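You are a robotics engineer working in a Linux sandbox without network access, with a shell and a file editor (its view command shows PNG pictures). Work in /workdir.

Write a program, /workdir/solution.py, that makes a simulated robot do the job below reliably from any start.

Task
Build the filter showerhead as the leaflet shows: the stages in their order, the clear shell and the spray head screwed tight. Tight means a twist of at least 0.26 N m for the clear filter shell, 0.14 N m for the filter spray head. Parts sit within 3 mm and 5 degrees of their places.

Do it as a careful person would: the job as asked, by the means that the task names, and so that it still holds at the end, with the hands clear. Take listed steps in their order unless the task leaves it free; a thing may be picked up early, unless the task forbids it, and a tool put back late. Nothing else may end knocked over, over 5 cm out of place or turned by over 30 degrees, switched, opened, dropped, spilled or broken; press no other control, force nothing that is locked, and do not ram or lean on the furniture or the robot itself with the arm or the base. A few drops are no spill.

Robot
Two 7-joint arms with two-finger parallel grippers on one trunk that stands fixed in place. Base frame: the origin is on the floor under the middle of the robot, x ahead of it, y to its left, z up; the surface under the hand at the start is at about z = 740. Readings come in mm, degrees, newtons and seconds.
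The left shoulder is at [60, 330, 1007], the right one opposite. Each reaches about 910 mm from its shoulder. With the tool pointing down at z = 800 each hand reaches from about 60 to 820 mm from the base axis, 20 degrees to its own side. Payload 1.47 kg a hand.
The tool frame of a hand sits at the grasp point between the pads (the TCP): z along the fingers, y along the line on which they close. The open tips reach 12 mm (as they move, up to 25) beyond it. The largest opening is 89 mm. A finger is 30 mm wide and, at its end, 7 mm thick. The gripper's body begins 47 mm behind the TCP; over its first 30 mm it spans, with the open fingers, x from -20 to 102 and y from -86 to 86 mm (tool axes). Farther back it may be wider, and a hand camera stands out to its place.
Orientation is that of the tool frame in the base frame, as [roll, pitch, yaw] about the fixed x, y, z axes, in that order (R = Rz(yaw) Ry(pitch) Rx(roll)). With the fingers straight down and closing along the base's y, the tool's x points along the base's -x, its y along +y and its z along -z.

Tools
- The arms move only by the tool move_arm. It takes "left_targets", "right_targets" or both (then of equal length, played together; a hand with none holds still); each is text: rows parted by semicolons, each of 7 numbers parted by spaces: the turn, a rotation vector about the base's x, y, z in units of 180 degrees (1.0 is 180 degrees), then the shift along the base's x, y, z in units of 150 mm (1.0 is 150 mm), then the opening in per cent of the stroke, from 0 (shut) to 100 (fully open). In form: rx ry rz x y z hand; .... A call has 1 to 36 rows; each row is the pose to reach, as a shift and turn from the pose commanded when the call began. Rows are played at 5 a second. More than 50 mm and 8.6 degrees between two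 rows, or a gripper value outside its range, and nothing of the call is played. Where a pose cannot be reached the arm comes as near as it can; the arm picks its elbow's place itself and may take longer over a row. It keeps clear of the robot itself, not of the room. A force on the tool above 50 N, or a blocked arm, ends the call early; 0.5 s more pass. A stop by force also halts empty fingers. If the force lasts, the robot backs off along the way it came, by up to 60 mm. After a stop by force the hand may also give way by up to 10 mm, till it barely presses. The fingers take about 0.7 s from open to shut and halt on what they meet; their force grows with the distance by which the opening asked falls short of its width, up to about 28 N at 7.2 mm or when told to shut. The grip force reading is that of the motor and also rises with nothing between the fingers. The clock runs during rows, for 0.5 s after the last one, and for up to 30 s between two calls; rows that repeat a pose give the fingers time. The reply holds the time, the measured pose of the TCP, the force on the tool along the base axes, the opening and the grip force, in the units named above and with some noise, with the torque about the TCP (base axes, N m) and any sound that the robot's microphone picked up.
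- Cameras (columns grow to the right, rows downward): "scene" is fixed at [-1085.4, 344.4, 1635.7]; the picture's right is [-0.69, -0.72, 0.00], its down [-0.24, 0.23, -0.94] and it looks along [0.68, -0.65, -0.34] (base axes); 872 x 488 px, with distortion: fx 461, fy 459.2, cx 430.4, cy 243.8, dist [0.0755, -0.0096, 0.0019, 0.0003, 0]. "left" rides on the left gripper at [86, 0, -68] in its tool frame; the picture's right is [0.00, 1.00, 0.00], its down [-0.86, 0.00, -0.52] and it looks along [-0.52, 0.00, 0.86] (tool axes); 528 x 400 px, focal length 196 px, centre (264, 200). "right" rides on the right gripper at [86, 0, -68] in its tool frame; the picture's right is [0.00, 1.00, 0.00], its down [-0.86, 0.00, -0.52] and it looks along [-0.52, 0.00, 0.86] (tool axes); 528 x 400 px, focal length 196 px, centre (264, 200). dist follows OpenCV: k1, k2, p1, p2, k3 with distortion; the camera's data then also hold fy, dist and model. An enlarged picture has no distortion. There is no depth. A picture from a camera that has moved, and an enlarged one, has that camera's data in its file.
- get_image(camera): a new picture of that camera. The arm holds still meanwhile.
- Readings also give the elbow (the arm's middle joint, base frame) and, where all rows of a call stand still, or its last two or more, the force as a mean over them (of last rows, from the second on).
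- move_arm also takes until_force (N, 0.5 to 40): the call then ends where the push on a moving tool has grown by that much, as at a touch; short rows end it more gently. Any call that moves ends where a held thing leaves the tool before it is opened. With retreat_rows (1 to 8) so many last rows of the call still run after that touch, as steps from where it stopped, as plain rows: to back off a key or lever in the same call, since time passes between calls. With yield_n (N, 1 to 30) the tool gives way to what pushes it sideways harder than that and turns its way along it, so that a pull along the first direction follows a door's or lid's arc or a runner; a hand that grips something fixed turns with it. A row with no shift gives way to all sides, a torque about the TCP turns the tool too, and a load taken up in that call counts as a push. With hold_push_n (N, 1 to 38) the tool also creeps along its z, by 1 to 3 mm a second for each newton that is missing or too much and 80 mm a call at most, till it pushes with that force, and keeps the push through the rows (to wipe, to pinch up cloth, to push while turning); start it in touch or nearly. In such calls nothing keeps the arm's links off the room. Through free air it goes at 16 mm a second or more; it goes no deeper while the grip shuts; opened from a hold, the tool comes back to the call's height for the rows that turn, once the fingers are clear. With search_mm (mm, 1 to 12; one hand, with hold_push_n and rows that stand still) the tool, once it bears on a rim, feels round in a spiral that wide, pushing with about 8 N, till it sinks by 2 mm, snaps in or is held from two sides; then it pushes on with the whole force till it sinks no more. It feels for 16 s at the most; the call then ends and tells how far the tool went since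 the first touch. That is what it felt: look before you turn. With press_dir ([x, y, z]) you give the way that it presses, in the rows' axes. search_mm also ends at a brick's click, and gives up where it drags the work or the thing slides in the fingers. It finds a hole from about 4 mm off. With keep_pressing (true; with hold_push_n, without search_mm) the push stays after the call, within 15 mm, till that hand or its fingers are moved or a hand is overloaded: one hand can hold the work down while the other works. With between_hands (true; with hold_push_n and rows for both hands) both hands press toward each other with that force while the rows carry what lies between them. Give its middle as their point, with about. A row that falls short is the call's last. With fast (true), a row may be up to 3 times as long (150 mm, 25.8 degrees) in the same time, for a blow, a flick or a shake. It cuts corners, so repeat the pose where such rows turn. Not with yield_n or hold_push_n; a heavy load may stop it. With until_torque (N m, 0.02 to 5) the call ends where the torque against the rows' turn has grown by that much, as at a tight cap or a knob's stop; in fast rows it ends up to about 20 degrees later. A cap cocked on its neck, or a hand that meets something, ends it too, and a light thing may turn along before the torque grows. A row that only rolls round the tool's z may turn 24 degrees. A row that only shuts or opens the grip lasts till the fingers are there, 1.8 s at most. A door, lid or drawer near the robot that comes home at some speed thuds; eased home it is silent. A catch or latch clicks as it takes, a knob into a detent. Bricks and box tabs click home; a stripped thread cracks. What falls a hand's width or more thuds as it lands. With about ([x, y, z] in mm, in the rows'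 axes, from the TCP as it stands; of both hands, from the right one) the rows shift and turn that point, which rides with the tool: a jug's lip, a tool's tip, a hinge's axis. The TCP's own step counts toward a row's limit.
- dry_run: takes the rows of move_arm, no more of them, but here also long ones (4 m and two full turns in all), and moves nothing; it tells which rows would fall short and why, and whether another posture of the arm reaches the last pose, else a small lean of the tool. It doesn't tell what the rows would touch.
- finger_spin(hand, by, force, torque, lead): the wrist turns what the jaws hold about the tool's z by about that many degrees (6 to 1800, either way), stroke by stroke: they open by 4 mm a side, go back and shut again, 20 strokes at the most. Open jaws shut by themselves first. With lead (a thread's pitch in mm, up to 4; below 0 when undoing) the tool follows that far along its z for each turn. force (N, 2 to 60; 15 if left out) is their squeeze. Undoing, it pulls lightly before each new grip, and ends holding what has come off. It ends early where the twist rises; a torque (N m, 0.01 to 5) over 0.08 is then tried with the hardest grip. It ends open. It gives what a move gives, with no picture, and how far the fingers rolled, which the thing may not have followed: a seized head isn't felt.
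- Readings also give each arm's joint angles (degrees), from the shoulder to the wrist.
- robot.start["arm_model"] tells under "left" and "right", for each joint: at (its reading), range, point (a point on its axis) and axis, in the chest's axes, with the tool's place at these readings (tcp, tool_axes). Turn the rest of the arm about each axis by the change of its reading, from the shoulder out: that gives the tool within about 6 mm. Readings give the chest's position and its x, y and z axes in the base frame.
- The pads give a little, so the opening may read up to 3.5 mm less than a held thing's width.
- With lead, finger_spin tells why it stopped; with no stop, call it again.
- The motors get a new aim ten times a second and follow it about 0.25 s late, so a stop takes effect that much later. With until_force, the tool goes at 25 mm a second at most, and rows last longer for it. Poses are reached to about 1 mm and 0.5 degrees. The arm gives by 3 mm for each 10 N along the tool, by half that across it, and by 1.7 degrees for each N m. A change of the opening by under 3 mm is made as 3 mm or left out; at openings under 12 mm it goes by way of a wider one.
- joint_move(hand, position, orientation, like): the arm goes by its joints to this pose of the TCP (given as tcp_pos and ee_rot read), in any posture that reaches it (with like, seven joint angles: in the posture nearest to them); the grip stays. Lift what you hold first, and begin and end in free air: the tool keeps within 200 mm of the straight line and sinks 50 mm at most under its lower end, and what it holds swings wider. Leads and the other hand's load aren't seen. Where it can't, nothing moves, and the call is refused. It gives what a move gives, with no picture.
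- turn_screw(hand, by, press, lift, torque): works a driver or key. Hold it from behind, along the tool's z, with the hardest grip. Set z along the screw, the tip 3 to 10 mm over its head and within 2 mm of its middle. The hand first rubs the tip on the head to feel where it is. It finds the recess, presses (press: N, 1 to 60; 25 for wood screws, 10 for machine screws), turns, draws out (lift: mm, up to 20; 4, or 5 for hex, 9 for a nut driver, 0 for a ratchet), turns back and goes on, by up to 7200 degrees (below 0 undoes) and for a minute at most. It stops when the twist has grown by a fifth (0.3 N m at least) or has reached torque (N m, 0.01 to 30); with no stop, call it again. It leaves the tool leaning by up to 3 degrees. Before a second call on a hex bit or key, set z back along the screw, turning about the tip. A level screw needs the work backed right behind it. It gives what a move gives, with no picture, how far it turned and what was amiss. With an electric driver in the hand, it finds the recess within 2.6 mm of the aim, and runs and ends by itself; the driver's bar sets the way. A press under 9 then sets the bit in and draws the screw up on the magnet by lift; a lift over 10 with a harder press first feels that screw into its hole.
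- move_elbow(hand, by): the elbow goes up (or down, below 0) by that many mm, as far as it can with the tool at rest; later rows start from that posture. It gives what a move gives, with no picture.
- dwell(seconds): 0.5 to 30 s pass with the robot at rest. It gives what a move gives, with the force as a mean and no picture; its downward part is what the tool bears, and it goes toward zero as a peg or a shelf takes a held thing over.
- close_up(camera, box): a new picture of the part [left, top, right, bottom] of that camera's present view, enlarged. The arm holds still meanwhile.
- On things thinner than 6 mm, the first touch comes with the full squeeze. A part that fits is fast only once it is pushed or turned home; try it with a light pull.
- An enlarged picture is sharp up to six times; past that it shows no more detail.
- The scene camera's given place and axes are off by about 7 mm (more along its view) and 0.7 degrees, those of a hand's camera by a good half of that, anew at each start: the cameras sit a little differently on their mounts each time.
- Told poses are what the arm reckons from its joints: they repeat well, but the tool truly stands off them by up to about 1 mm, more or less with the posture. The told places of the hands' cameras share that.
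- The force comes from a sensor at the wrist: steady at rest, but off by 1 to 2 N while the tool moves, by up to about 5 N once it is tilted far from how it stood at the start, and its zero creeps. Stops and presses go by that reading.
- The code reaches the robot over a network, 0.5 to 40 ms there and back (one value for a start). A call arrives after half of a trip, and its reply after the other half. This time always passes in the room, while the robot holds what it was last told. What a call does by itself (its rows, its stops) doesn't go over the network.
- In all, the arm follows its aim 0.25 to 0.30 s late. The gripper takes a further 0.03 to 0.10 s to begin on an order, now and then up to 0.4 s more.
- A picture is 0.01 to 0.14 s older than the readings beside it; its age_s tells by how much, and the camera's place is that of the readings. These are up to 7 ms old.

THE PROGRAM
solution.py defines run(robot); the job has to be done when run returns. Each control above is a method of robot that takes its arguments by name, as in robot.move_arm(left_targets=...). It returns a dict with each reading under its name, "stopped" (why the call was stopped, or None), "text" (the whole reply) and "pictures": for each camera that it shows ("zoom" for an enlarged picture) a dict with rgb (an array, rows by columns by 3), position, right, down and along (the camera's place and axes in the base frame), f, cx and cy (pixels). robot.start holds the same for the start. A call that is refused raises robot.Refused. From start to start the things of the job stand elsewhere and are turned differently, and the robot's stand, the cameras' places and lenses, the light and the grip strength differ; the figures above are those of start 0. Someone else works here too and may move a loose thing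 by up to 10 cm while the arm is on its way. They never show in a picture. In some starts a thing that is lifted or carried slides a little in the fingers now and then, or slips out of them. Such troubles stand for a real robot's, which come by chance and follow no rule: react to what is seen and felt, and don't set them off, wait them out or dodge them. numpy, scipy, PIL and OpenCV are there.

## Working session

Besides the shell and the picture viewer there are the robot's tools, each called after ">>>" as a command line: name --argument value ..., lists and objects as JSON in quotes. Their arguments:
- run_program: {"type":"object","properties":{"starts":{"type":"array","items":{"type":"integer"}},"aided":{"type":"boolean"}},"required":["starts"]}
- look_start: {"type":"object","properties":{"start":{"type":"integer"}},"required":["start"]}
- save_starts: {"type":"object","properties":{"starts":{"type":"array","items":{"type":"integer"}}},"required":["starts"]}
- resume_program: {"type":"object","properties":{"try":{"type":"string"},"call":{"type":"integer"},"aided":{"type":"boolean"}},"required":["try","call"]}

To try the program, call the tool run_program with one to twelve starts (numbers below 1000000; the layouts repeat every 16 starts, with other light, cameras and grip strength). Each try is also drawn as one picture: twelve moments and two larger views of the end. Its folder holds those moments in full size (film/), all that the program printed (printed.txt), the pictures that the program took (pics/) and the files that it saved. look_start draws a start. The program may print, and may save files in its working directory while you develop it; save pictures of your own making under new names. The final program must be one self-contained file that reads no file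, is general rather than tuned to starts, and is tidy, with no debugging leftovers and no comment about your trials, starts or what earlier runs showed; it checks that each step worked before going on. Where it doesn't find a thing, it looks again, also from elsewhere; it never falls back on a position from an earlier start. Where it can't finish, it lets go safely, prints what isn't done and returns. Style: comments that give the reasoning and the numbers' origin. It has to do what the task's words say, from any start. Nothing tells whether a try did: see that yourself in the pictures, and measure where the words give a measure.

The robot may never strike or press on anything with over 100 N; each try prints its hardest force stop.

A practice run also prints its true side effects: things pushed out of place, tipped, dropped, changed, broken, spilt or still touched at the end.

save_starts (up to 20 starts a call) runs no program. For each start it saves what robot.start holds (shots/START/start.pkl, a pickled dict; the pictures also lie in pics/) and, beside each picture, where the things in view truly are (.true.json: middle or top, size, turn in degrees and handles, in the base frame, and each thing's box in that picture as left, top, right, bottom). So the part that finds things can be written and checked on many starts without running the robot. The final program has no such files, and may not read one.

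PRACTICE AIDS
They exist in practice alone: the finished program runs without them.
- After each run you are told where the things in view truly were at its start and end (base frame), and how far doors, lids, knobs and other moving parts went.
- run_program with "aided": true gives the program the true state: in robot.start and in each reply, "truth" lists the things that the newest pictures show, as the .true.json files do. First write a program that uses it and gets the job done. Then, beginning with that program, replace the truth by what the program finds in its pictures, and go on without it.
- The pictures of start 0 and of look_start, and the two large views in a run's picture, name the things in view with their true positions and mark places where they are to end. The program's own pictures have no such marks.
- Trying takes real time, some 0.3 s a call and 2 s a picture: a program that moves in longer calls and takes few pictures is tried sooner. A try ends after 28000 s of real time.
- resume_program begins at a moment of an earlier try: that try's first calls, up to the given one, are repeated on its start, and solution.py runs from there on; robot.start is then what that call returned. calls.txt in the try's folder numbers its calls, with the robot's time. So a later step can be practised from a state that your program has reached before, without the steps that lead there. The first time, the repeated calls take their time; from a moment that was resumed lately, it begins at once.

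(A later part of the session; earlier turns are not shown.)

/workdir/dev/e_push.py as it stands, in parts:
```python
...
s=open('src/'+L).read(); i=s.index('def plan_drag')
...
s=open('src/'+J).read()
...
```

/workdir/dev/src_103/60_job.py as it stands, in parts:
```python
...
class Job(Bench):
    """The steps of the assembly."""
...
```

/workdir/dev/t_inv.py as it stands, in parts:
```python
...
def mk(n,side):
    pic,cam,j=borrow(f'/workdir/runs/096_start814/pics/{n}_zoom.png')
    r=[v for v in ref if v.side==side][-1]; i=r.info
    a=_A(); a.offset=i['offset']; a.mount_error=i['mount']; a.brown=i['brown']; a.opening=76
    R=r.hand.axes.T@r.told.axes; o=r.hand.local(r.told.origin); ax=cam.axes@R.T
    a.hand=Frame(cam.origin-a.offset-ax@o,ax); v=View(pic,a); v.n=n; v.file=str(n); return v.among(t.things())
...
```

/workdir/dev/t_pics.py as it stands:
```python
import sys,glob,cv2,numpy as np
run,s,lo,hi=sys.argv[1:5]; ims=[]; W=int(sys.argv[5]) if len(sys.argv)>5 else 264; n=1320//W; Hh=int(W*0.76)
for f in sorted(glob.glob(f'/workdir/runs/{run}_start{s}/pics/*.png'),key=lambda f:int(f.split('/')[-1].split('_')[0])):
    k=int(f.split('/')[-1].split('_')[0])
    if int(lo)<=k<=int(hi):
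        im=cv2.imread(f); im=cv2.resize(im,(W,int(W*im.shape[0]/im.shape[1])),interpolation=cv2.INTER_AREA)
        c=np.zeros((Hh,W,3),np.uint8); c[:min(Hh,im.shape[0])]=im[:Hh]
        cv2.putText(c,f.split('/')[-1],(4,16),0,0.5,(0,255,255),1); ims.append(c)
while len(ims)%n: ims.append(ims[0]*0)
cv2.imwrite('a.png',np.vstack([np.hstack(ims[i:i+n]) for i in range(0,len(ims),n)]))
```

>>> run_program --starts '[904,905,906,907,908,909,910,911,912,913,914,915]'

```text
start 904: the program ran to its end; ended at 694 s after 293 calls; force stops 0; side effects: none; picture: runs/103_start904/film.png
truly, at the start (base frame, mm): shower filter base middle [419.0, -40.0, 809.0], turned -90.0 degrees; filter housing seal middle [309.0, 84.0, 757.0], turned -90.0 degrees; steel filter screen middle [309.0, 175.0, 758.0], turned -90.0 degrees; cotton filter stage middle [309.0, -337.0, 747.0], turned -146.0 degrees; copper filter stage middle [536.0, 290.0, 747.0], turned -147.0 degrees; carbon filter stage middle [390.0, -198.0, 755.0], turned 32.0 degrees; mineral filter stage middle [412.0, 252.0, 747.0], turned -63.0 degrees; steel filter screen middle [309.0, -255.0, 758.0], turned -90.0 degrees; flow restrictor middle [364.0, -36.0, 757.0], turned 120.0 degrees; clear filter shell middle [505.0, -50.0, 776.0], turned -70.0 degrees; filter spray head middle [486.0, 56.0, 780.0], turned -35.0 degrees; brown work board middle [394.0, -40.0, 752.0], turned -90.0 degrees; shower filter leaflet middle [719.0, -95.0, 873.0], turned -98.0 degrees
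truly, at the end (base frame, mm): shower filter base middle [420.0, -40.0, 809.0], turned -90.0 degrees; filter housing seal middle [420.0, -40.0, 780.0], turned -12.0 degrees; steel filter screen middle [309.0, 175.0, 758.0], turned -90.0 degrees; cotton filter stage middle [361.0, -217.0, 764.0], turned 170.0 degrees; copper filter stage middle [536.0, 290.0, 747.0], turned -147.0 degrees; carbon filter stage middle [390.0, -198.0, 755.0], turned 32.0 degrees; mineral filter stage middle [412.0, 252.0, 747.0], turned -63.0 degrees; steel filter screen middle [419.0, -40.0, 794.0], turned -114.0 degrees; flow restrictor middle [364.0, -36.0, 757.0], turned 120.0 degrees; clear filter shell middle [507.0, -50.0, 776.0], turned -7.0 degrees; filter spray head middle [486.0, 56.0, 780.0], turned -35.0 degrees
The seal is in its place.
The lower screen is in its place.
Trouble with the cotton stage: the arm was stopped on its way: stopped in row 7 (right hand): the held thing left the tool; the commanded pose is now the measured one.
The lower screen is in its place.
Trouble with the cotton stage: there is no room to take it.
Trouble with the cotton stage: there is no room to take it.
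Trouble with the cotton stage: there is no room to take it.
Trouble with the cotton stage: there is no room to take it.
Trouble with the cotton stage: there is no room to take it.
Trouble with the cotton stage: there is no room to take it.
Trouble with the cotton stage: there is no room to take it.
Trouble with the cotton stage: there is no room to take it.
Trouble with the cotton stage: there is no room to take it.
Trouble with the cotton stage: there is no room to take it.
Trouble with the cotton stage: there is no room to take it.
Trouble with the cotton stage: there is no room to take it.
Stopped: the cotton stage can't be put in its place. Not in place: cotton stage, copper stage, carbon stage, mineral stage, upper screen, shell, restrictor, spray head.

start 905: the program ran to its end; ended at 952 s after 550 calls; force stops 0; side effects: none; picture: runs/103_start905/film.png
truly, at the start (base frame, mm): shower filter base middle [392.0, 34.0, 809.0], turned 56.0 degrees; filter housing seal middle [436.0, 175.0, 757.0], turned -88.0 degrees; steel filter screen middle [433.0, 266.0, 758.0], turned -88.0 degrees; cotton filter stage middle [533.0, -188.0, 755.0], turned -29.0 degrees; copper filter stage middle [704.0, 344.0, 747.0], turned 119.0 degrees; carbon filter stage middle [479.0, -19.0, 755.0], turned -76.0 degrees; mineral filter stage middle [554.0, 353.0, 747.0], turned -99.0 degrees; steel filter screen middle [448.0, -164.0, 758.0], turned -88.0 degrees; flow restrictor middle [481.0, -68.0, 757.0], turned 71.0 degrees; clear filter shell middle [646.0, 4.0, 776.0], turned 120.0 degrees; filter spray head middle [654.0, 175.0, 780.0], turned -21.0 degrees; brown work board middle [526.0, 53.0, 752.0], turned -88.0 degrees; shower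 filter leaflet middle [844.0, -38.0, 873.0], turned -96.0 degrees
truly, at the end (base frame, mm): shower filter base middle [551.0, 54.0, 809.0], turned 29.0 degrees; filter housing seal middle [551.0, 54.0, 780.0], turned -75.0 degrees; steel filter screen middle [551.0, 55.0, 854.0], turned -92.0 degrees; cotton filter stage middle [551.0, 54.0, 803.0], turned -4.0 degrees; copper filter stage middle [551.0, 54.0, 817.0], turned 113.0 degrees; carbon filter stage middle [551.0, 55.0, 831.0], turned -96.0 degrees; mineral filter stage middle [551.0, 55.0, 845.0], turned -104.0 degrees; steel filter screen middle [551.0, 55.0, 794.0], turned -93.0 degrees; flow restrictor middle [551.0, 55.0, 895.0], turned 68.0 degrees; clear filter shell middle [551.0, 54.0, 837.0], turned -90.0 degrees; filter spray head middle [551.0, 54.0, 916.0], turned -24.0 degrees
The base is in its place.
The seal is in its place.
The lower screen is in its place.
The cotton stage is in its place.
The copper stage is in its place.
The carbon stage is in its place.
The mineral stage is in its place.
The upper screen is in its place.
The shell is tightened with 0.49 N m.
The shell is in its place.
The restrictor is in its place.
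The spray head is tightened with 0.32 N m.
The spray head is in its place.
The showerhead is built.

start 906: the program ran to its end; ended at 893 s after 520 calls; force stops 0; side effects: none; picture: runs/103_start906/film.png
truly, at the start (base frame, mm): shower filter base middle [505.0, -43.0, 809.0], turned -83.0 degrees; filter housing seal middle [409.0, 184.0, 757.0], turned -90.0 degrees; steel filter screen middle [409.0, 275.0, 758.0], turned -90.0 degrees; cotton filter stage middle [485.0, -213.0, 753.0], turned 39.0 degrees; copper filter stage middle [624.0, 266.0, 755.0], turned -17.0 degrees; carbon filter stage middle [373.0, -79.0, 755.0], turned -25.0 degrees; mineral filter stage middle [499.0, 334.0, 753.0], turned 104.0 degrees; steel filter screen middle [409.0, -155.0, 758.0], turned -90.0 degrees; flow restrictor middle [396.0, -23.0, 757.0], turned 153.0 degrees; clear filter shell middle [627.0, 44.0, 776.0], turned 65.0 degrees; filter spray head middle [642.0, 362.0, 772.0], turned -166.0 degrees; brown work board middle [494.0, 60.0, 752.0], turned -90.0 degrees; shower filter leaflet middle [822.0, 73.0, 873.0], turned -91.0 degrees
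truly, at the end (base frame, mm): shower filter base middle [519.0, 60.0, 809.0], turned -93.0 degrees; filter housing seal middle [520.0, 59.0, 780.0], turned -94.0 degrees; steel filter screen middle [520.0, 60.0, 854.0], turned -93.0 degrees; cotton filter stage middle [519.0, 60.0, 803.0], turned 36.0 degrees; copper filter stage middle [519.0, 60.0, 817.0], turned -21.0 degrees; carbon filter stage middle [519.0, 60.0, 831.0], turned -27.0 degrees; mineral filter stage middle [519.0, 60.0, 845.0], turned 101.0 degrees; steel filter screen middle [519.0, 59.0, 794.0], turned -94.0 degrees; flow restrictor middle [519.0, 59.0, 895.0], turned 152.0 degrees; clear filter shell middle [519.0, 60.0, 837.0], turned -120.0 degrees; filter spray head middle [519.0, 60.0, 916.0], turned -167.0 degrees
The base is in its place.
The seal is in its place.
The lower screen is in its place.
The cotton stage is in its place.
The copper stage is in its place.
The carbon stage is in its place.
The mineral stage is in its place.
The upper screen is in its place.
The shell is tightened with 0.68 N m.
The shell is in its place.
The restrictor is in its place.
The spray head is tightened with 0.27 N m.
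The spray head is in its place.
The showerhead is built.

start 907: the program ran to its end; ended at 982 s after 564 calls; force stops 0; side effects: none; picture: runs/103_start907/film.png
truly, at the start (base frame, mm): shower filter base middle [294.0, -84.0, 809.0], turned -26.0 degrees; filter housing seal middle [359.0, 85.0, 757.0], turned -90.0 degrees; steel filter screen middle [359.0, 175.0, 758.0], turned -90.0 degrees; cotton filter stage middle [512.0, -214.0, 755.0], turned 38.0 degrees; copper filter stage middle [502.0, 284.0, 747.0], turned -125.0 degrees; carbon filter stage middle [287.0, 75.0, 755.0], turned 104.0 degrees; mineral filter stage middle [475.0, 104.0, 755.0], turned 76.0 degrees; steel filter screen middle [359.0, -255.0, 758.0], turned -90.0 degrees; flow restrictor middle [325.0, -24.0, 757.0], turned -178.0 degrees; clear filter shell middle [546.0, -24.0, 776.0], turned 90.0 degrees; filter spray head middle [573.0, 65.0, 780.0], turned -178.0 degrees; brown work board middle [444.0, -40.0, 752.0], turned -90.0 degrees; shower filter leaflet middle [751.0, 8.0, 873.0], turned -91.0 degrees
truly, at the end (base frame, mm): shower filter base middle [469.0, -40.0, 809.0], turned -33.0 degrees; filter housing seal middle [470.0, -40.0, 780.0], turned -17.0 degrees; steel filter screen middle [469.0, -40.0, 794.0], turned -93.0 degrees; cotton filter stage middle [469.0, -39.0, 803.0], turned 28.0 degrees; copper filter stage middle [469.0, -40.0, 817.0], turned -133.0 degrees; carbon filter stage middle [469.0, -40.0, 831.0], turned 104.0 degrees; mineral filter stage middle [469.0, -40.0, 845.0], turned 41.0 degrees; steel filter screen middle [469.0, -40.0, 854.0], turned 62.0 degrees; flow restrictor middle [469.0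, -41.0, 895.0], turned 177.0 degrees; clear filter shell middle [469.0, -40.0, 837.0], turned 87.0 degrees; filter spray head middle [469.0, -40.0, 916.0], turned -176.0 degrees
The base is in its place.
The seal is in its place.
The lower screen is in its place.
The cotton stage is in its place.
Trouble with the copper stage: it is no longer between the fingers.
The copper stage is in its place.
The carbon stage is in its place.
The mineral stage is in its place.
The upper screen is in its place.
The shell is tightened with 0.53 N m.
The shell is in its place.
The restrictor is in its place.
The spray head is tightened with 0.33 N m.
The spray head is in its place.
The showerhead is built.

start 908: the program ran to its end; ended at 1082 s after 619 calls; force stops 0; side effects: none; picture: runs/103_start908/film.png
truly, at the start (base frame, mm): shower filter base middle [491.0, -80.0, 809.0], turned 139.0 degrees; filter housing seal middle [499.0, 56.0, 757.0], turned -90.0 degrees; steel filter screen middle [498.0, 146.0, 758.0], turned -89.0 degrees; cotton filter stage middle [647.0, -386.0, 747.0], turned 178.0 degrees; copper filter stage middle [678.0, 118.0, 755.0], turned -147.0 degrees; carbon filter stage middle [437.0, -228.0, 755.0], turned -109.0 degrees; mineral filter stage middle [580.0, 47.0, 755.0], turned 83.0 degrees; steel filter screen middle [502.0, -284.0, 758.0], turned -89.0 degrees; flow restrictor middle [582.0, -162.0, 757.0], turned -112.0 degrees; clear filter shell middle [667.0, -115.0, 776.0], turned 41.0 degrees; filter spray head middle [705.0, -14.0, 780.0], turned 128.0 degrees; brown work board middle [585.0, -68.0, 752.0], turned -89.0 degrees
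truly, at the end (base frame, mm): shower filter base middle [610.0, -68.0, 809.0], turned 147.0 degrees; filter housing seal middle [611.0, -67.0, 780.0], turned -107.0 degrees; steel filter screen middle [610.0, -68.0, 794.0], turned -92.0 degrees; cotton filter stage middle [610.0, -68.0, 803.0], turned 171.0 degrees; copper filter stage middle [610.0, -68.0, 817.0], turned 157.0 degrees; carbon filter stage middle [611.0, -67.0, 831.0], turned -113.0 degrees; mineral filter stage middle [610.0, -67.0, 845.0], turned 80.0 degrees; steel filter screen middle [610.0, -67.0, 854.0], turned -83.0 degrees; clear filter shell middle [610.0, -68.0, 837.0], turned -81.0 degrees; filter spray head middle [610.0, -67.0, 916.0], turned 125.0 degrees
truly, parts that move: heated towel rail switch slides from 0 (shut) to 13 (open) mm: 0 at the start, 0 to 0 on the way, 0 at the end
The base is in its place.
The seal is in its place.
The lower screen is in its place.
Trouble with the cotton stage: it is no longer between the fingers.
The cotton stage is in its place.
Trouble with the copper stage: the arm was stopped on its way: stopped in row 7 (left hand): the held thing left the tool; the commanded pose is now the measured one.
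The cotton stage is in its place.
The copper stage is in its place.
The carbon stage is in its place.
The mineral stage is in its place.
The upper screen is in its place.
The shell is tightened with 0.47 N m.
The shell is in its place.
The restrictor is in its place.
The spray head is tightened with 0.36 N m.
The spray head is in its place.
The showerhead is built.

start 909: the program ran to its end; ended at 944 s after 526 calls; force stops 0; side effects: none; picture: runs/103_start909/film.png
truly, at the start (base frame, mm): shower filter base middle [305.0, 77.0, 809.0], turned -93.0 degrees; filter housing seal middle [309.0, 184.0, 757.0], turned -90.0 degrees; steel filter screen middle [309.0, 275.0, 758.0], turned -90.0 degrees; cotton filter stage middle [508.0, -177.0, 755.0], turned -176.0 degrees; copper filter stage middle [526.0, 310.0, 755.0], turned -126.0 degrees; carbon filter stage middle [231.0, 6.0, 754.0], turned -16.0 degrees; mineral filter stage middle [389.0, 290.0, 755.0], turned 119.0 degrees; steel filter screen middle [309.0, -155.0, 758.0], turned -90.0 degrees; clear filter shell middle [448.0, -43.0, 776.0], turned 165.0 degrees; filter spray head middle [465.0, 153.0, 780.0], turned -178.0 degrees; shower filter leaflet middle [682.0, -2.0, 873.0], turned -92.0 degrees; brown work board middle [394.0, 60.0, 752.0], turned -90.0 degrees
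truly, at the end (base frame, mm): shower filter base middle [419.0, 60.0, 809.0], turned -93.0 degrees; filter housing seal middle [420.0, 60.0, 780.0], turned -108.0 degrees; steel filter screen middle [419.0, 60.0, 854.0], turned -93.0 degrees; cotton filter stage middle [419.0, 60.0, 803.0], turned 137.0 degrees; copper filter stage middle [419.0, 60.0, 817.0], turned -129.0 degrees; carbon filter stage middle [419.0, 60.0, 831.0], turned -92.0 degrees; mineral filter stage middle [419.0, 60.0, 845.0], turned 131.0 degrees; steel filter screen middle [419.0, 60.0, 794.0], turned -93.0 degrees; flow restrictor middle [419.0, 60.0, 895.0], turned -173.0 degrees; clear filter shell middle [419.0, 60.0, 837.0], turned -107.0 degrees; filter spray head middle [419.0, 60.0, 916.0], turned 37.0 degrees
truly, parts that move: heated towel rail switch slides from 0 (shut) to 13 (open) mm: 0 at the start, 0 to 0 on the way, 0 at the end
The base is in its place.
The seal is in its place.
The lower screen is in its place.
The cotton stage is in its place.
The copper stage is in its place.
The carbon stage is in its place.
The mineral stage is in its place.
The upper screen is in its place.
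The shell is tightened with 0.52 N m.
The shell is in its place.
The restrictor is in its place.
The spray head is tightened with 0.26 N m.
The spray head is in its place.
The showerhead is built.

start 910: the program ran to its end; ended at 906 s after 542 calls; force stops 0; side effects: none; picture: runs/103_start910/film.png
truly, at the start (base frame, mm): shower filter base middle [456.0, -64.0, 809.0], turned -76.0 degrees; filter housing seal middle [403.0, 82.0, 757.0], turned -89.0 degrees; steel filter screen middle [401.0, 172.0, 758.0], turned -89.0 degrees; cotton filter stage middle [489.0, -276.0, 755.0], turned -3.0 degrees; copper filter stage middle [586.0, 233.0, 753.0], turned -115.0 degrees; carbon filter stage middle [341.0, -234.0, 755.0], turned 35.0 degrees; mineral filter stage middle [493.0, 94.0, 755.0], turned -89.0 degrees; steel filter screen middle [410.0, -258.0, 758.0], turned -89.0 degrees; flow restrictor middle [375.0, -48.0, 757.0], turned -89.0 degrees; clear filter shell middle [613.0, -147.0, 776.0], turned 121.0 degrees; filter spray head middle [615.0, 13.0, 780.0], turned -152.0 degrees; brown work board middle [491.0, -41.0, 752.0], turned -89.0 degrees; shower filter leaflet middle [812.0, -107.0, 873.0], turned -82.0 degrees
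truly, at the end (base frame, mm): shower filter base middle [516.0, -40.0, 809.0], turned -92.0 degrees; filter housing seal middle [516.0, -40.0, 780.0], turned -106.0 degrees; steel filter screen middle [516.0, -41.0, 854.0], turned -92.0 degrees; cotton filter stage middle [515.0, -40.0, 803.0], turned -6.0 degrees; copper filter stage middle [516.0, -40.0, 817.0], turned -116.0 degrees; carbon filter stage middle [516.0, -40.0, 831.0], turned 32.0 degrees; mineral filter stage middle [516.0, -40.0, 845.0], turned -63.0 degrees; flow restrictor middle [516.0, -40.0, 895.0], turned -91.0 degrees; clear filter shell middle [516.0, -40.0, 837.0], turned 64.0 degrees; filter spray head middle [516.0, -40.0, 916.0], turned -109.0 degrees
The base is in its place.
The seal is in its place.
The lower screen is in its place.
The cotton stage is in its place.
The copper stage is in its place.
The carbon stage is in its place.
The mineral stage is in its place.
The upper screen is in its place.
The shell is tightened with 0.47 N m.
The shell is in its place.
The restrictor is in its place.
The spray head is tightened with 0.33 N m.
The spray head is in its place.
The showerhead is built.

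start 911: the program ran to its end; ended at 1010 s after 577 calls; force stops 0; side effects: none; picture: runs/103_start911/film.png
truly, at the start (base frame, mm): shower filter base middle [312.0, 15.0, 809.0], turned 27.0 degrees; filter housing seal middle [309.0, 135.0, 757.0], turned -90.0 degrees; steel filter screen middle [309.0, 225.0, 758.0], turned -90.0 degrees; cotton filter stage middle [339.0, -287.0, 747.0], turned -55.0 degrees; copper filter stage middle [485.0, 307.0, 747.0], turned -75.0 degrees; carbon filter stage middle [433.0, -125.0, 755.0], turned 142.0 degrees; mineral filter stage middle [392.0, 303.0, 747.0], turned -31.0 degrees; steel filter screen middle [309.0, -205.0, 758.0], turned -90.0 degrees; flow restrictor middle [256.0, -254.0, 757.0], turned 142.0 degrees; clear filter shell middle [496.0, 42.0, 776.0], turned 146.0 degrees; filter spray head middle [482.0, 191.0, 780.0], turned -114.0 degrees; brown work board middle [394.0, 10.0, 752.0], turned -90.0 degrees; shower filter leaflet middle [695.0, 13.0, 873.0], turned -84.0 degrees
truly, at the end (base frame, mm): shower filter base middle [419.0, 10.0, 809.0], turned 27.0 degrees; filter housing seal middle [420.0, 10.0, 780.0], turned -110.0 degrees; steel filter screen middle [419.0, 10.0, 854.0], turned -94.0 degrees; cotton filter stage middle [419.0, 10.0, 803.0], turned -59.0 degrees; copper filter stage middle [419.0, 11.0, 817.0], turned 109.0 degrees; carbon filter stage middle [419.0, 11.0, 831.0], turned 168.0 degrees; mineral filter stage middle [419.0, 11.0, 845.0], turned -34.0 degrees; clear filter shell middle [419.0, 10.0, 837.0], turned 87.0 degrees; filter spray head middle [419.0, 10.0, 916.0], turned -121.0 degrees
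truly, parts that move: heated towel rail switch slides from 0 (shut) to 13 (open) mm: 0 at the start, 0 to 0 on the way, 0 at the end
The base is in its place.
The seal is in its place.
The lower screen is in its place.
The cotton stage is in its place.
The copper stage is in its place.
The carbon stage is in its place.
The mineral stage is in its place.
The upper screen is in its place.
The shell is tightened with 0.51 N m.
The shell is in its place.
The restrictor is in its place.
The spray head is tightened with 0.30 N m.
The spray head is in its place.
The showerhead is built.

start 912: the program ran to its end; ended at 911 s after 532 calls; force stops 0; side effects: none; picture: runs/103_start912/film.png
truly, at the start (base frame, mm): shower filter base middle [438.0, -185.0, 809.0], turned -15.0 degrees; filter housing seal middle [448.0, 34.0, 757.0], turned -89.0 degrees; steel filter screen middle [447.0, 124.0, 758.0], turned -89.0 degrees; cotton filter stage middle [646.0, -382.0, 747.0], turned 108.0 degrees; copper filter stage middle [664.0, 128.0, 755.0], turned 54.0 degrees; carbon filter stage middle [522.0, -179.0, 755.0], turned -167.0 degrees; mineral filter stage middle [576.0, 146.0, 755.0], turned -135.0 degrees; steel filter screen middle [453.0, -306.0, 758.0], turned -89.0 degrees; flow restrictor middle [386.0, -39.0, 757.0], turned -21.0 degrees; clear filter shell middle [607.0, -228.0, 776.0], turned -129.0 degrees; filter spray head middle [654.0, -2.0, 780.0], turned -99.0 degrees; brown work board middle [535.0, -89.0, 752.0], turned -89.0 degrees
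truly, at the end (base frame, mm): shower filter base middle [560.0, -89.0, 809.0], turned -32.0 degrees; filter housing seal middle [561.0, -89.0, 780.0], turned -107.0 degrees; steel filter screen middle [560.0, -89.0, 854.0], turned -95.0 degrees; cotton filter stage middle [560.0, -89.0, 803.0], turned 105.0 degrees; copper filter stage middle [560.0, -89.0, 817.0], turned 108.0 degrees; carbon filter stage middle [560.0, -89.0, 831.0], turned 157.0 degrees; mineral filter stage middle [560.0, -89.0, 845.0], turned -140.0 degrees; steel filter screen middle [560.0, -89.0, 794.0], turned -94.0 degrees; flow restrictor middle [560.0, -89.0, 895.0], turned -35.0 degrees; clear filter shell middle [560.0, -89.0, 837.0], turned 63.0 degrees; filter spray head middle [560.0, -89.0, 916.0], turned -102.0 degrees
The base is in its place.
The seal is in its place.
The lower screen is in its place.
The cotton stage is in its place.
The copper stage is in its place.
The carbon stage is in its place.
The mineral stage is in its place.
The upper screen is in its place.
The shell is tightened with 0.58 N m.
The shell is in its place.
The restrictor is in its place.
The spray head is tightened with 0.27 N m.
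The spray head is in its place.
The showerhead is built.

start 913: the program ran to its end; ended at 877 s after 514 calls; force stops 0; side effects: none; picture: runs/103_start913/film.png
truly, at the start (base frame, mm): shower filter base middle [290.0, -61.0, 809.0], turned -109.0 degrees; filter housing seal middle [359.0, 134.0, 757.0], turned -90.0 degrees; steel filter screen middle [359.0, 225.0, 758.0], turned -90.0 degrees; cotton filter stage middle [530.0, -254.0, 755.0], turned -17.0 degrees; copper filter stage middle [560.0, 23.0, 755.0], turned 51.0 degrees; carbon filter stage middle [434.0, -77.0, 755.0], turned 95.0 degrees; mineral filter stage middle [415.0, 302.0, 747.0], turned -29.0 degrees; steel filter screen middle [359.0, -205.0, 758.0], turned -90.0 degrees; flow restrictor middle [298.0, 3.0, 757.0], turned -118.0 degrees; clear filter shell middle [523.0, -97.0, 776.0], turned -48.0 degrees; filter spray head middle [518.0, 167.0, 780.0], turned 16.0 degrees; brown work board middle [444.0, 10.0, 752.0], turned -90.0 degrees; shower filter leaflet middle [754.0, 7.0, 873.0], turned -97.0 degrees
truly, at the end (base frame, mm): shower filter base middle [469.0, 10.0, 809.0], turned -93.0 degrees; filter housing seal middle [469.0, 10.0, 780.0], turned -108.0 degrees; steel filter screen middle [469.0, 10.0, 854.0], turned -86.0 degrees; cotton filter stage middle [469.0, 10.0, 803.0], turned -22.0 degrees; copper filter stage middle [469.0, 10.0, 817.0], turned 94.0 degrees; carbon filter stage middle [469.0, 10.0, 831.0], turned 137.0 degrees; mineral filter stage middle [469.0, 10.0, 845.0], turned -31.0 degrees; flow restrictor middle [469.0, 10.0, 895.0], turned -120.0 degrees; clear filter shell middle [469.0, 10.0,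 837.0], turned 64.0 degrees; filter spray head middle [469.0, 10.0, 916.0], turned 15.0 degrees
The base is in its place.
The seal is in its place.
The lower screen is in its place.
The cotton stage is in its place.
The copper stage is in its place.
The carbon stage is in its place.
The mineral stage is in its place.
The upper screen is in its place.
The shell is tightened with 0.65 N m.
The shell is in its place.
The restrictor is in its place.
The spray head is tightened with 0.28 N m.
The spray head is in its place.
The showerhead is built.

start 914: the program ran to its end; ended at 1006 s after 566 calls; force stops 0; side effects: none; picture: runs/103_start914/film.png
truly, at the start (base frame, mm): shower filter base middle [480.0, -146.0, 809.0], turned -80.0 degrees; filter housing seal middle [443.0, -18.0, 757.0], turned -92.0 degrees; steel filter screen middle [446.0, 73.0, 758.0], turned -92.0 degrees; cotton filter stage middle [674.0, -412.0, 754.0], turned -47.0 degrees; copper filter stage middle [605.0, 23.0, 755.0], turned -136.0 degrees; carbon filter stage middle [538.0, -240.0, 755.0], turned 88.0 degrees; mineral filter stage middle [514.0, 152.0, 747.0], turned 65.0 degrees; steel filter screen middle [434.0, -357.0, 758.0], turned -92.0 degrees; flow restrictor middle [476.0, -214.0, 757.0], turned -156.0 degrees; clear filter shell middle [648.0, -291.0, 775.0], turned 177.0 degrees; filter spray head middle [639.0, -203.0, 780.0], turned 4.0 degrees; brown work board middle [525.0, -145.0, 752.0], turned -92.0 degrees
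truly, at the end (base frame, mm): shower filter base middle [550.0, -145.0, 809.0], turned -95.0 degrees; filter housing seal middle [551.0, -145.0, 780.0], turned -110.0 degrees; steel filter screen middle [550.0, -145.0, 794.0], turned -95.0 degrees; cotton filter stage middle [551.0, -145.0, 803.0], turned -88.0 degrees; copper filter stage middle [551.0, -145.0, 817.0], turned -143.0 degrees; carbon filter stage middle [550.0, -145.0, 831.0], turned 39.0 degrees; mineral filter stage middle [550.0, -146.0, 845.0], turned 64.0 degrees; steel filter screen middle [550.0, -146.0, 854.0], turned -97.0 degrees; clear filter shell middle [550.0, -145.0, 837.0], turned 73.0 degrees; filter spray head middle [550.0, -145.0, 916.0], turned 122.0 degrees
The base is in its place.
The seal is in its place.
The lower screen is in its place.
The cotton stage is in its place.
Trouble with the copper stage: it is no longer between the fingers.
The copper stage is in its place.
The carbon stage is in its place.
The mineral stage is in its place.
The upper screen is in its place.
The shell is tightened with 0.50 N m.
The shell is in its place.
The restrictor is in its place.
The spray head is tightened with 0.30 N m.
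The spray head is in its place.
The showerhead is built.

start 915: the program ran to its end; ended at 928 s after 544 calls; force stops 0; side effects: none; picture: runs/103_start915/film.png
truly, at the start (base frame, mm): shower filter base middle [364.0, -72.0, 809.0], turned 13.0 degrees; filter housing seal middle [405.0, 139.0, 757.0], turned -91.0 degrees; steel filter screen middle [406.0, 230.0, 758.0], turned -90.0 degrees; cotton filter stage middle [623.0, -264.0, 752.0], turned -20.0 degrees; copper filter stage middle [633.0, -40.0, 755.0], turned 92.0 degrees; carbon filter stage middle [491.0, -67.0, 755.0], turned 36.0 degrees; mineral filter stage middle [516.0, 103.0, 755.0], turned -43.0 degrees; steel filter screen middle [402.0, -200.0, 758.0], turned -90.0 degrees; flow restrictor middle [337.0, 39.0, 757.0], turned -106.0 degrees; clear filter shell middle [624.0, -130.0, 776.0], turned 90.0 degrees; filter spray head middle [656.0, 296.0, 772.0], turned 175.0 degrees; brown work board middle [489.0, 14.0, 752.0], turned -90.0 degrees
truly, at the end (base frame, mm): shower filter base middle [514.0, 14.0, 809.0], turned 26.0 degrees; filter housing seal middle [515.0, 14.0, 780.0], turned -110.0 degrees; steel filter screen middle [515.0, 14.0, 794.0], turned -97.0 degrees; cotton filter stage middle [515.0, 14.0, 803.0], turned -25.0 degrees; copper filter stage middle [515.0, 14.0, 817.0], turned 89.0 degrees; carbon filter stage middle [515.0, 14.0, 831.0], turned 48.0 degrees; mineral filter stage middle [515.0, 14.0, 845.0], turned -90.0 degrees; steel filter screen middle [515.0, 14.0, 854.0], turned -93.0 degrees; flow restrictor middle [514.0, 14.0, 895.0], turned -108.0 degrees; clear filter shell middle [514.0, 14.0, 837.0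], turned -115.0 degrees; filter spray head middle [514.0, 14.0, 916.0], turned 174.0 degrees
The base is in its place.
The seal is in its place.
The lower screen is in its place.
The cotton stage is in its place.
The copper stage is in its place.
The carbon stage is in its place.
The mineral stage is in its place.
The upper screen is in its place.
The shell is tightened with 0.55 N m.
The shell is in its place.
The restrictor is in its place.
The spray head is tightened with 0.27 N m.
The spray head is in its place.
The showerhead is built.
```

```bash
cd /workdir; cmp solution.py dev/final_103.py && echo same; ls runs/103_start904/pics/*.png | xargs -n1 basename | sed 's/_zoom.png//' | tail -75 | tr '\n' ' '; echo; sed -n 185,260p runs/103_start904/calls.txt | awk '{printf "%s %s %s | ", $1,$2,substr($4,1,2)} END{print ""}'; cd dev; python t_pics.py 103 904 200 290 220
```

```text
same
049 051 055 059 060 061 062 063 064 065 066 067 069 070 071 072 073 074 075 076 080 081 085 092 098 100 109 112 180 184 188 189 193 198 203 205 213 217 218 221 226 234 237 240 243 245 247 251 252 254 278 282 283 287 288 291 292 296 297 300 301 305 306 309 310 314 315 318 319 323 324 327 328 332 333 
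185 347.4 cl | 186 347.5 cl | 187 351.2 mo | 188 353.9 mo | 189 354.0 cl | 190 355.1 mo | 191 356.4 mo | 192 357.8 mo | 193 361.2 mo | 194 361.2 cl | 195 363.0 mo | 196 364.3 mo | 197 366.5 mo | 198 368.1 mo | 199 370.0 mo | 200 372.2 mo | 201 372.3 cl | 202 377.7 mo | 203 379.9 mo | 204 379.9 cl | 205 384.4 mo | 206 384.5 cl | 207 390.1 mo | 208 392.9 mo | 209 392.9 cl | 210 396.5 mo | 211 396.5 cl | 212 400.1 mo | 213 400.1 cl | 214 406.2 mo | 215 408.4 mo | 216 408.5 cl | 217 408.5 cl | 218 412.5 mo | 219 412.6 cl | 220 415.4 mo | 221 419.4 mo | 222 420.4 mo | 223 421.7 mo | 224 423.9 mo | 225 424.9 mo | 226 427.5 mo | 227 429.3 mo | 228 430.4 mo | 229 431.4 mo | 230 436.2 mo | 231 438.2 mo | 232 439.5 mo | 233 440.9 mo | 234 443.1 mo | 235 444.0 mo | 236 446.4 mo | 237 448.2 mo | 238 449.4 mo | 239 450.5 mo | 240 452.3 mo | 241 452.3 cl | 242 457.6 mo | 243 460.0 mo | 244 462.3 mo | 245 462.3 cl | 246 462.4 cl | 247 480.2 mo | 248 481.4 mo | 249 481.5 cl | 250 481.5 cl | 251 499.1 mo | 252 500.4 mo | 253 500.4 cl | 254 500.4 cl | 255 518.5 mo | 256 519.8 mo | 257 519.8 cl | 258 519.9 cl | 259 538.2 mo | 260 539.4 mo | 
```

View /workdir/dev/a.png

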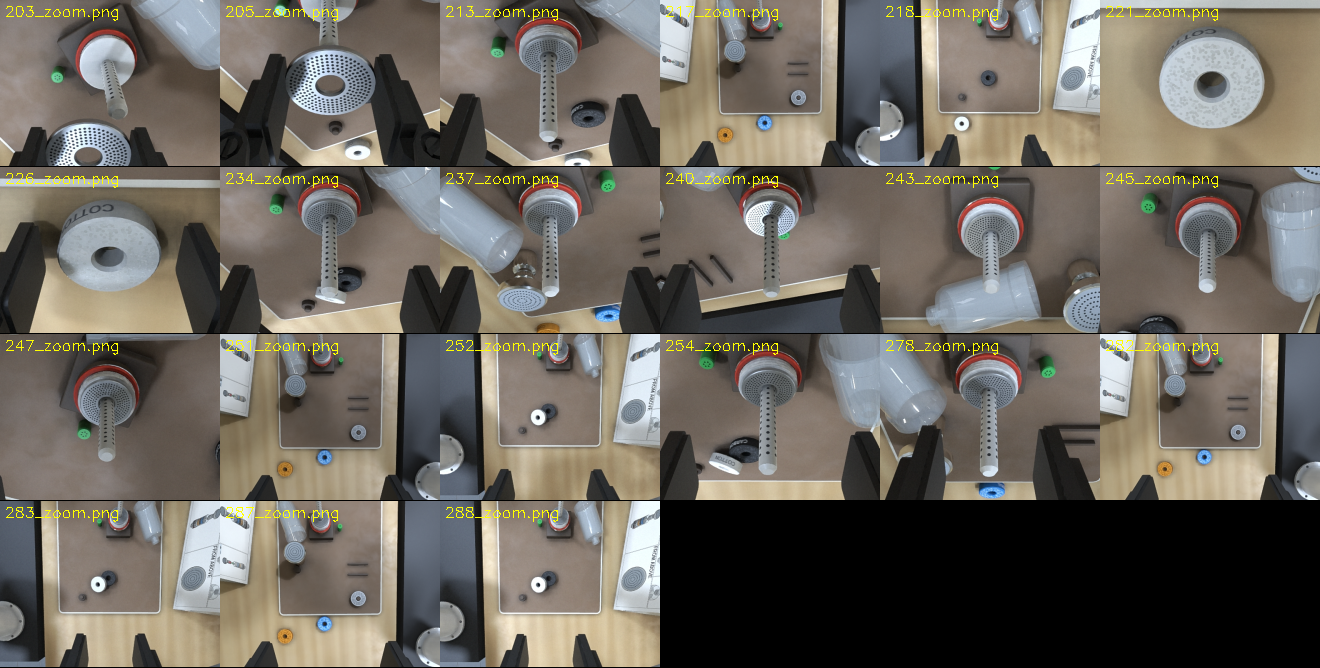

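```bash
cd /workdir/dev; cat resume.py; cat build.sh; ls *.py | tr '\n' ' '; cat chaos*.py 2>/dev/null | head -80; echo 'LAST="cotton stage"' > last_cotton.py; sh build.sh last_cotton.py
```

```text
"""resume.py run:start:call[:last part] ... [extra.py] : dev build that goes on from the state at the last picture up to any of these calls"""
import sys,pickle,base64,os,glob
S={}
for a in [a for a in sys.argv[1:] if ':' in a]:
    run,start,call=map(int,a.split(':')[:3]); d=f'/workdir/runs/{run:03d}_start{start}'
    V=[v for v in pickle.load(open(d+'/views.pkl','rb')) if v['n']<=call]; v=V[-1]
    per={side:[w for w in V if w['side']==side][-1] for side in ('left','right')}
    t=[float(l.split()[1]) for l in open(d+'/calls.txt') if l.split()[0]==str(call)][0]
    S[t]=dict(held=v['hold'] and (v['part'],v['hold'],[w['loose'][v['part']] for w in V if w['loose'] and v['part'] in w['loose']][-1]),n=call,last=(a.split(':')+[''])[3].replace('_',' '),v={k:v[k] for k in ('board','leaflet','loose','built','side')},fast=v.get('fast',[]),per={k:{q:w[q] for q in ('mount','offset','brown')} for k,w in per.items()},model=V[0]['model'],lens=V[0]['lens'])
print(list(S))
open('/workdir/dev/_res.py','w').write(f'''
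import base64
ALL = pickle.loads(base64.b64decode({base64.b64encode(pickle.dumps(S))!r}))
def _resumed(s, robot):
    RES = ALL[min(ALL, key=lambda t: abs(t - robot.start['time_s']))]; globals()['LAST'] = RES['last']
    robot.start = dict(robot.start, arm_model=RES['model'], pictures={{k: dict(l, rgb=np.zeros((400, 528, 3))) for k, l in RES['lens'].items()}})
    _jinit(s, robot); v = RES['v']; DEV['n'] = RES['n']
    s.parts = kit(['cotton', 'copper', 'carbon', 'mineral']); s.table = Table(Frame(*v['board'])); s.table.leaflet = Frame(*v['leaflet'])
    s.table.built = s.parts[:v['built']]; s.table.loose = {{p: Pose(*v['loose'][p.name], .8) for p in s.parts if p.name in v['loose']}}
    s.table.fast = {{p for p in s.parts if p.name in RES['fast']}}
    for a in s.arms:
        a.mount_error, a.offset, a.brown = (RES['per'][a.side][q] for q in ('mount', 'offset', 'brown')); a.read(robot.start); a.gap = a.opening
        if a.side == v['side']: s.arm = a
    if RES['held']:
        name, h, src = RES['held']; s.arm.part = next(p for p in s.parts if p.name == name); s.arm.hold = Pose(*h); s.arm.gap = 0; s.source = s.table.board.local(Pose(*src))
Job.__init__ = _resumed
Job.prepare = lambda s: None
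Job.cramped = lambda s, p: False
''')
os.system('sh /workdir/dev/build.sh _res.py '+' '.join(a for a in sys.argv[1:] if ':' not in a))
# build.sh [final | extra dev files]
cd /workdir/dev
if [ "$1" = final ]; then cat src/[1-8]*.py | grep -v '#DEV' | python -c "
import sys,re; print(re.sub(r'\n{4,}','\n\n\n',sys.stdin.read()).rstrip())" > ../solution.py
else cat src/*.py "$@" > ../solution.py; fi
python -m pyflakes ../solution.py 2>/dev/null || python -m py_compile ../solution.py
python attrs.py
_all.py _res.py attrs.py cams.py e1.py e90.py e91.py e_push.py ed.py exp1.py exp10.py exp11.py exp12.py exp13.py exp14.py exp2.py exp3.py exp4.py exp5.py exp6.py exp7.py exp8.py exp9.py expc.py final_084.py final_089.py final_093.py final_103.py fit0.py lib.py lib0.py mo.py mont.py resume.py solution_081.py t1.py t10.py t11.py t12.py t13.py t14.py t15.py t16.py t17.py t18.py t19.py t2.py t20.py t21.py t22.py t23.py t24.py t25.py t26.py t27.py t28.py t29.py t3.py t30.py t31.py t32.py t33.py t34.py t35.py t36.py t37.py t38.py t39.py t4.py t40.py t41.py t42.py t43.py t44.py t45.py t46.py t47.py t48.py t5.py t50.py t51.py t52.py t53.py t54.py t55.py t56.py t57.py t6.py t7.py t8.py t9.py t_elbow.py t_end.py t_inv.py t_pics.py t_res.py util.py x0.py x1.py x10.py x11.py x12.py x2.py x3.py x4.py x5.py x6.py x7.py x8.py x9.py unknown attrs: []
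unused: ['LAST'] []
```

>>> run_program --starts '[904]' --aided true

```text
start 904: the program ran to its end; ended at 458 s after 245 calls; force stops 0; side effects: none; picture: runs/104_start904/film.png
truly, at the start (base frame, mm): shower filter base middle [419.0, -40.0, 809.0], turned -90.0 degrees; filter housing seal middle [309.0, 84.0, 757.0], turned -90.0 degrees; steel filter screen middle [309.0, 175.0, 758.0], turned -90.0 degrees; cotton filter stage middle [309.0, -337.0, 747.0], turned -146.0 degrees; copper filter stage middle [536.0, 290.0, 747.0], turned -147.0 degrees; carbon filter stage middle [390.0, -198.0, 755.0], turned 32.0 degrees; mineral filter stage middle [412.0, 252.0, 747.0], turned -63.0 degrees; steel filter screen middle [309.0, -255.0, 758.0], turned -90.0 degrees; flow restrictor middle [364.0, -36.0, 757.0], turned 120.0 degrees; clear filter shell middle [505.0, -50.0, 776.0], turned -70.0 degrees; filter spray head middle [486.0, 56.0, 780.0], turned -35.0 degrees; brown work board middle [394.0, -40.0, 752.0], turned -90.0 degrees; shower filter leaflet middle [719.0, -95.0, 873.0], turned -98.0 degrees
truly, at the end (base frame, mm): shower filter base middle [419.0, -40.0, 809.0], turned -90.0 degrees; filter housing seal middle [420.0, -40.0, 780.0], turned -102.0 degrees; steel filter screen middle [309.0, 175.0, 758.0], turned -90.0 degrees; cotton filter stage middle [420.0, -40.0, 803.0], turned -178.0 degrees; copper filter stage middle [536.0, 290.0, 747.0], turned -147.0 degrees; carbon filter stage middle [390.0, -198.0, 755.0], turned 32.0 degrees; mineral filter stage middle [412.0, 252.0, 747.0], turned -63.0 degrees; steel filter screen middle [420.0, -40.0, 794.0], turned -114.0 degrees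; flow restrictor middle [364.0, -36.0, 757.0], turned 120.0 degrees; clear filter shell middle [507.0, -50.0, 776.0], turned -6.0 degrees; filter spray head middle [486.0, 56.0, 780.0], turned -35.0 degrees; brown work board middle [394.0, -40.0, 752.0], turned -90.0 degrees; shower filter leaflet middle [719.0, -95.0, 873.0], turned -98.0 degrees
#78 seal: row 4 (right hand): the held thing left the tool; the commanded pose is now the meas
245 calls 75 pictures 447 s, cpu 57
```

```bash
cd /workdir/dev; grep -n "PLAN cotton" ../runs/104_start904/log.txt | cut -c1-60; N=$(grep "PLAN cotton" ../runs/104_start904/log.txt | sed 's/^#\([0-9]*\).*/\1/'); cat > e904.py <<'E'
_r0 = Job.__init__
def _r1(s, robot):
    _r0(s, robot); s.table.loose.pop(s.parts[3], None); s.arm = s.arms[1]; DEV['n'] = 199
Job.__init__ = _r1
E
echo $N > n904; python resume.py 104:904:$N:lower_screen e904.py
```

```text
395:#227 PLAN cotton stage right 48 hold [ 0.   0.  26.3] ax
unknown attrs: []
unused: [] []
[430.4]
```

>>> resume_program --try "103_start904" --call 199 --aided true

```text
start 904: the program ran to its end; ended at 684 s after 178 calls; force stops 0; side effects: none; picture: runs/105_start904/film.png
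truly, at the start (base frame, mm): shower filter base middle [419.0, -40.0, 809.0], turned -90.0 degrees; filter housing seal middle [309.0, 84.0, 757.0], turned -90.0 degrees; steel filter screen middle [309.0, 175.0, 758.0], turned -90.0 degrees; cotton filter stage middle [309.0, -337.0, 747.0], turned -146.0 degrees; copper filter stage middle [536.0, 290.0, 747.0], turned -147.0 degrees; carbon filter stage middle [390.0, -198.0, 755.0], turned 32.0 degrees; mineral filter stage middle [412.0, 252.0, 747.0], turned -63.0 degrees; steel filter screen middle [309.0, -255.0, 758.0], turned -90.0 degrees; flow restrictor middle [364.0, -36.0, 757.0], turned 120.0 degrees; clear filter shell middle [505.0, -50.0, 776.0], turned -70.0 degrees; filter spray head middle [486.0, 56.0, 780.0], turned -35.0 degrees; brown work board middle [394.0, -40.0, 752.0], turned -90.0 degrees; shower filter leaflet middle [719.0, -95.0, 873.0], turned -98.0 degrees
truly, at the end (base frame, mm): shower filter base middle [419.0, -40.0, 809.0], turned -90.0 degrees; filter housing seal middle [420.0, -39.0, 780.0], turned -12.0 degrees; steel filter screen middle [420.0, -40.0, 798.0], turned -138.0 degrees; cotton filter stage middle [361.0, -217.0, 764.0], turned 170.0 degrees; copper filter stage middle [536.0, 290.0, 747.0], turned -147.0 degrees; carbon filter stage middle [390.0, -198.0, 755.0], turned 32.0 degrees; mineral filter stage middle [412.0, 252.0, 747.0], turned -63.0 degrees; flow restrictor middle [364.0, -36.0, 757.0], turned 120.0 degrees; clear filter shell middle [507.0, -50.0, 776.0], turned -7.0 degrees; filter spray head middle [486.0, 56.0, 780.0], turned -35.0 degrees
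#300 seal: there is no room to take it.
#306 seal: there is no room to take it.
#312 seal: there is no room to take it.
#318 seal: there is no room to take it.
#324 seal: there is no room to take it.
#330 seal: there is no room to take it.
#336 seal: there is no room to take it.
#342 seal: there is no room to take it.
#350 seal: there is no room to take it.
#356 seal: there is no room to take it.
#360 seal: there is no room to take it.
#368 seal: there is no room to take it.
#374 seal: there is no room to take it.
#374 Stopped: the seal can't be put in its place. Not in place: seal, lower screen, cotton stag
377 calls 95 pictures 398 s, cpu 128
```

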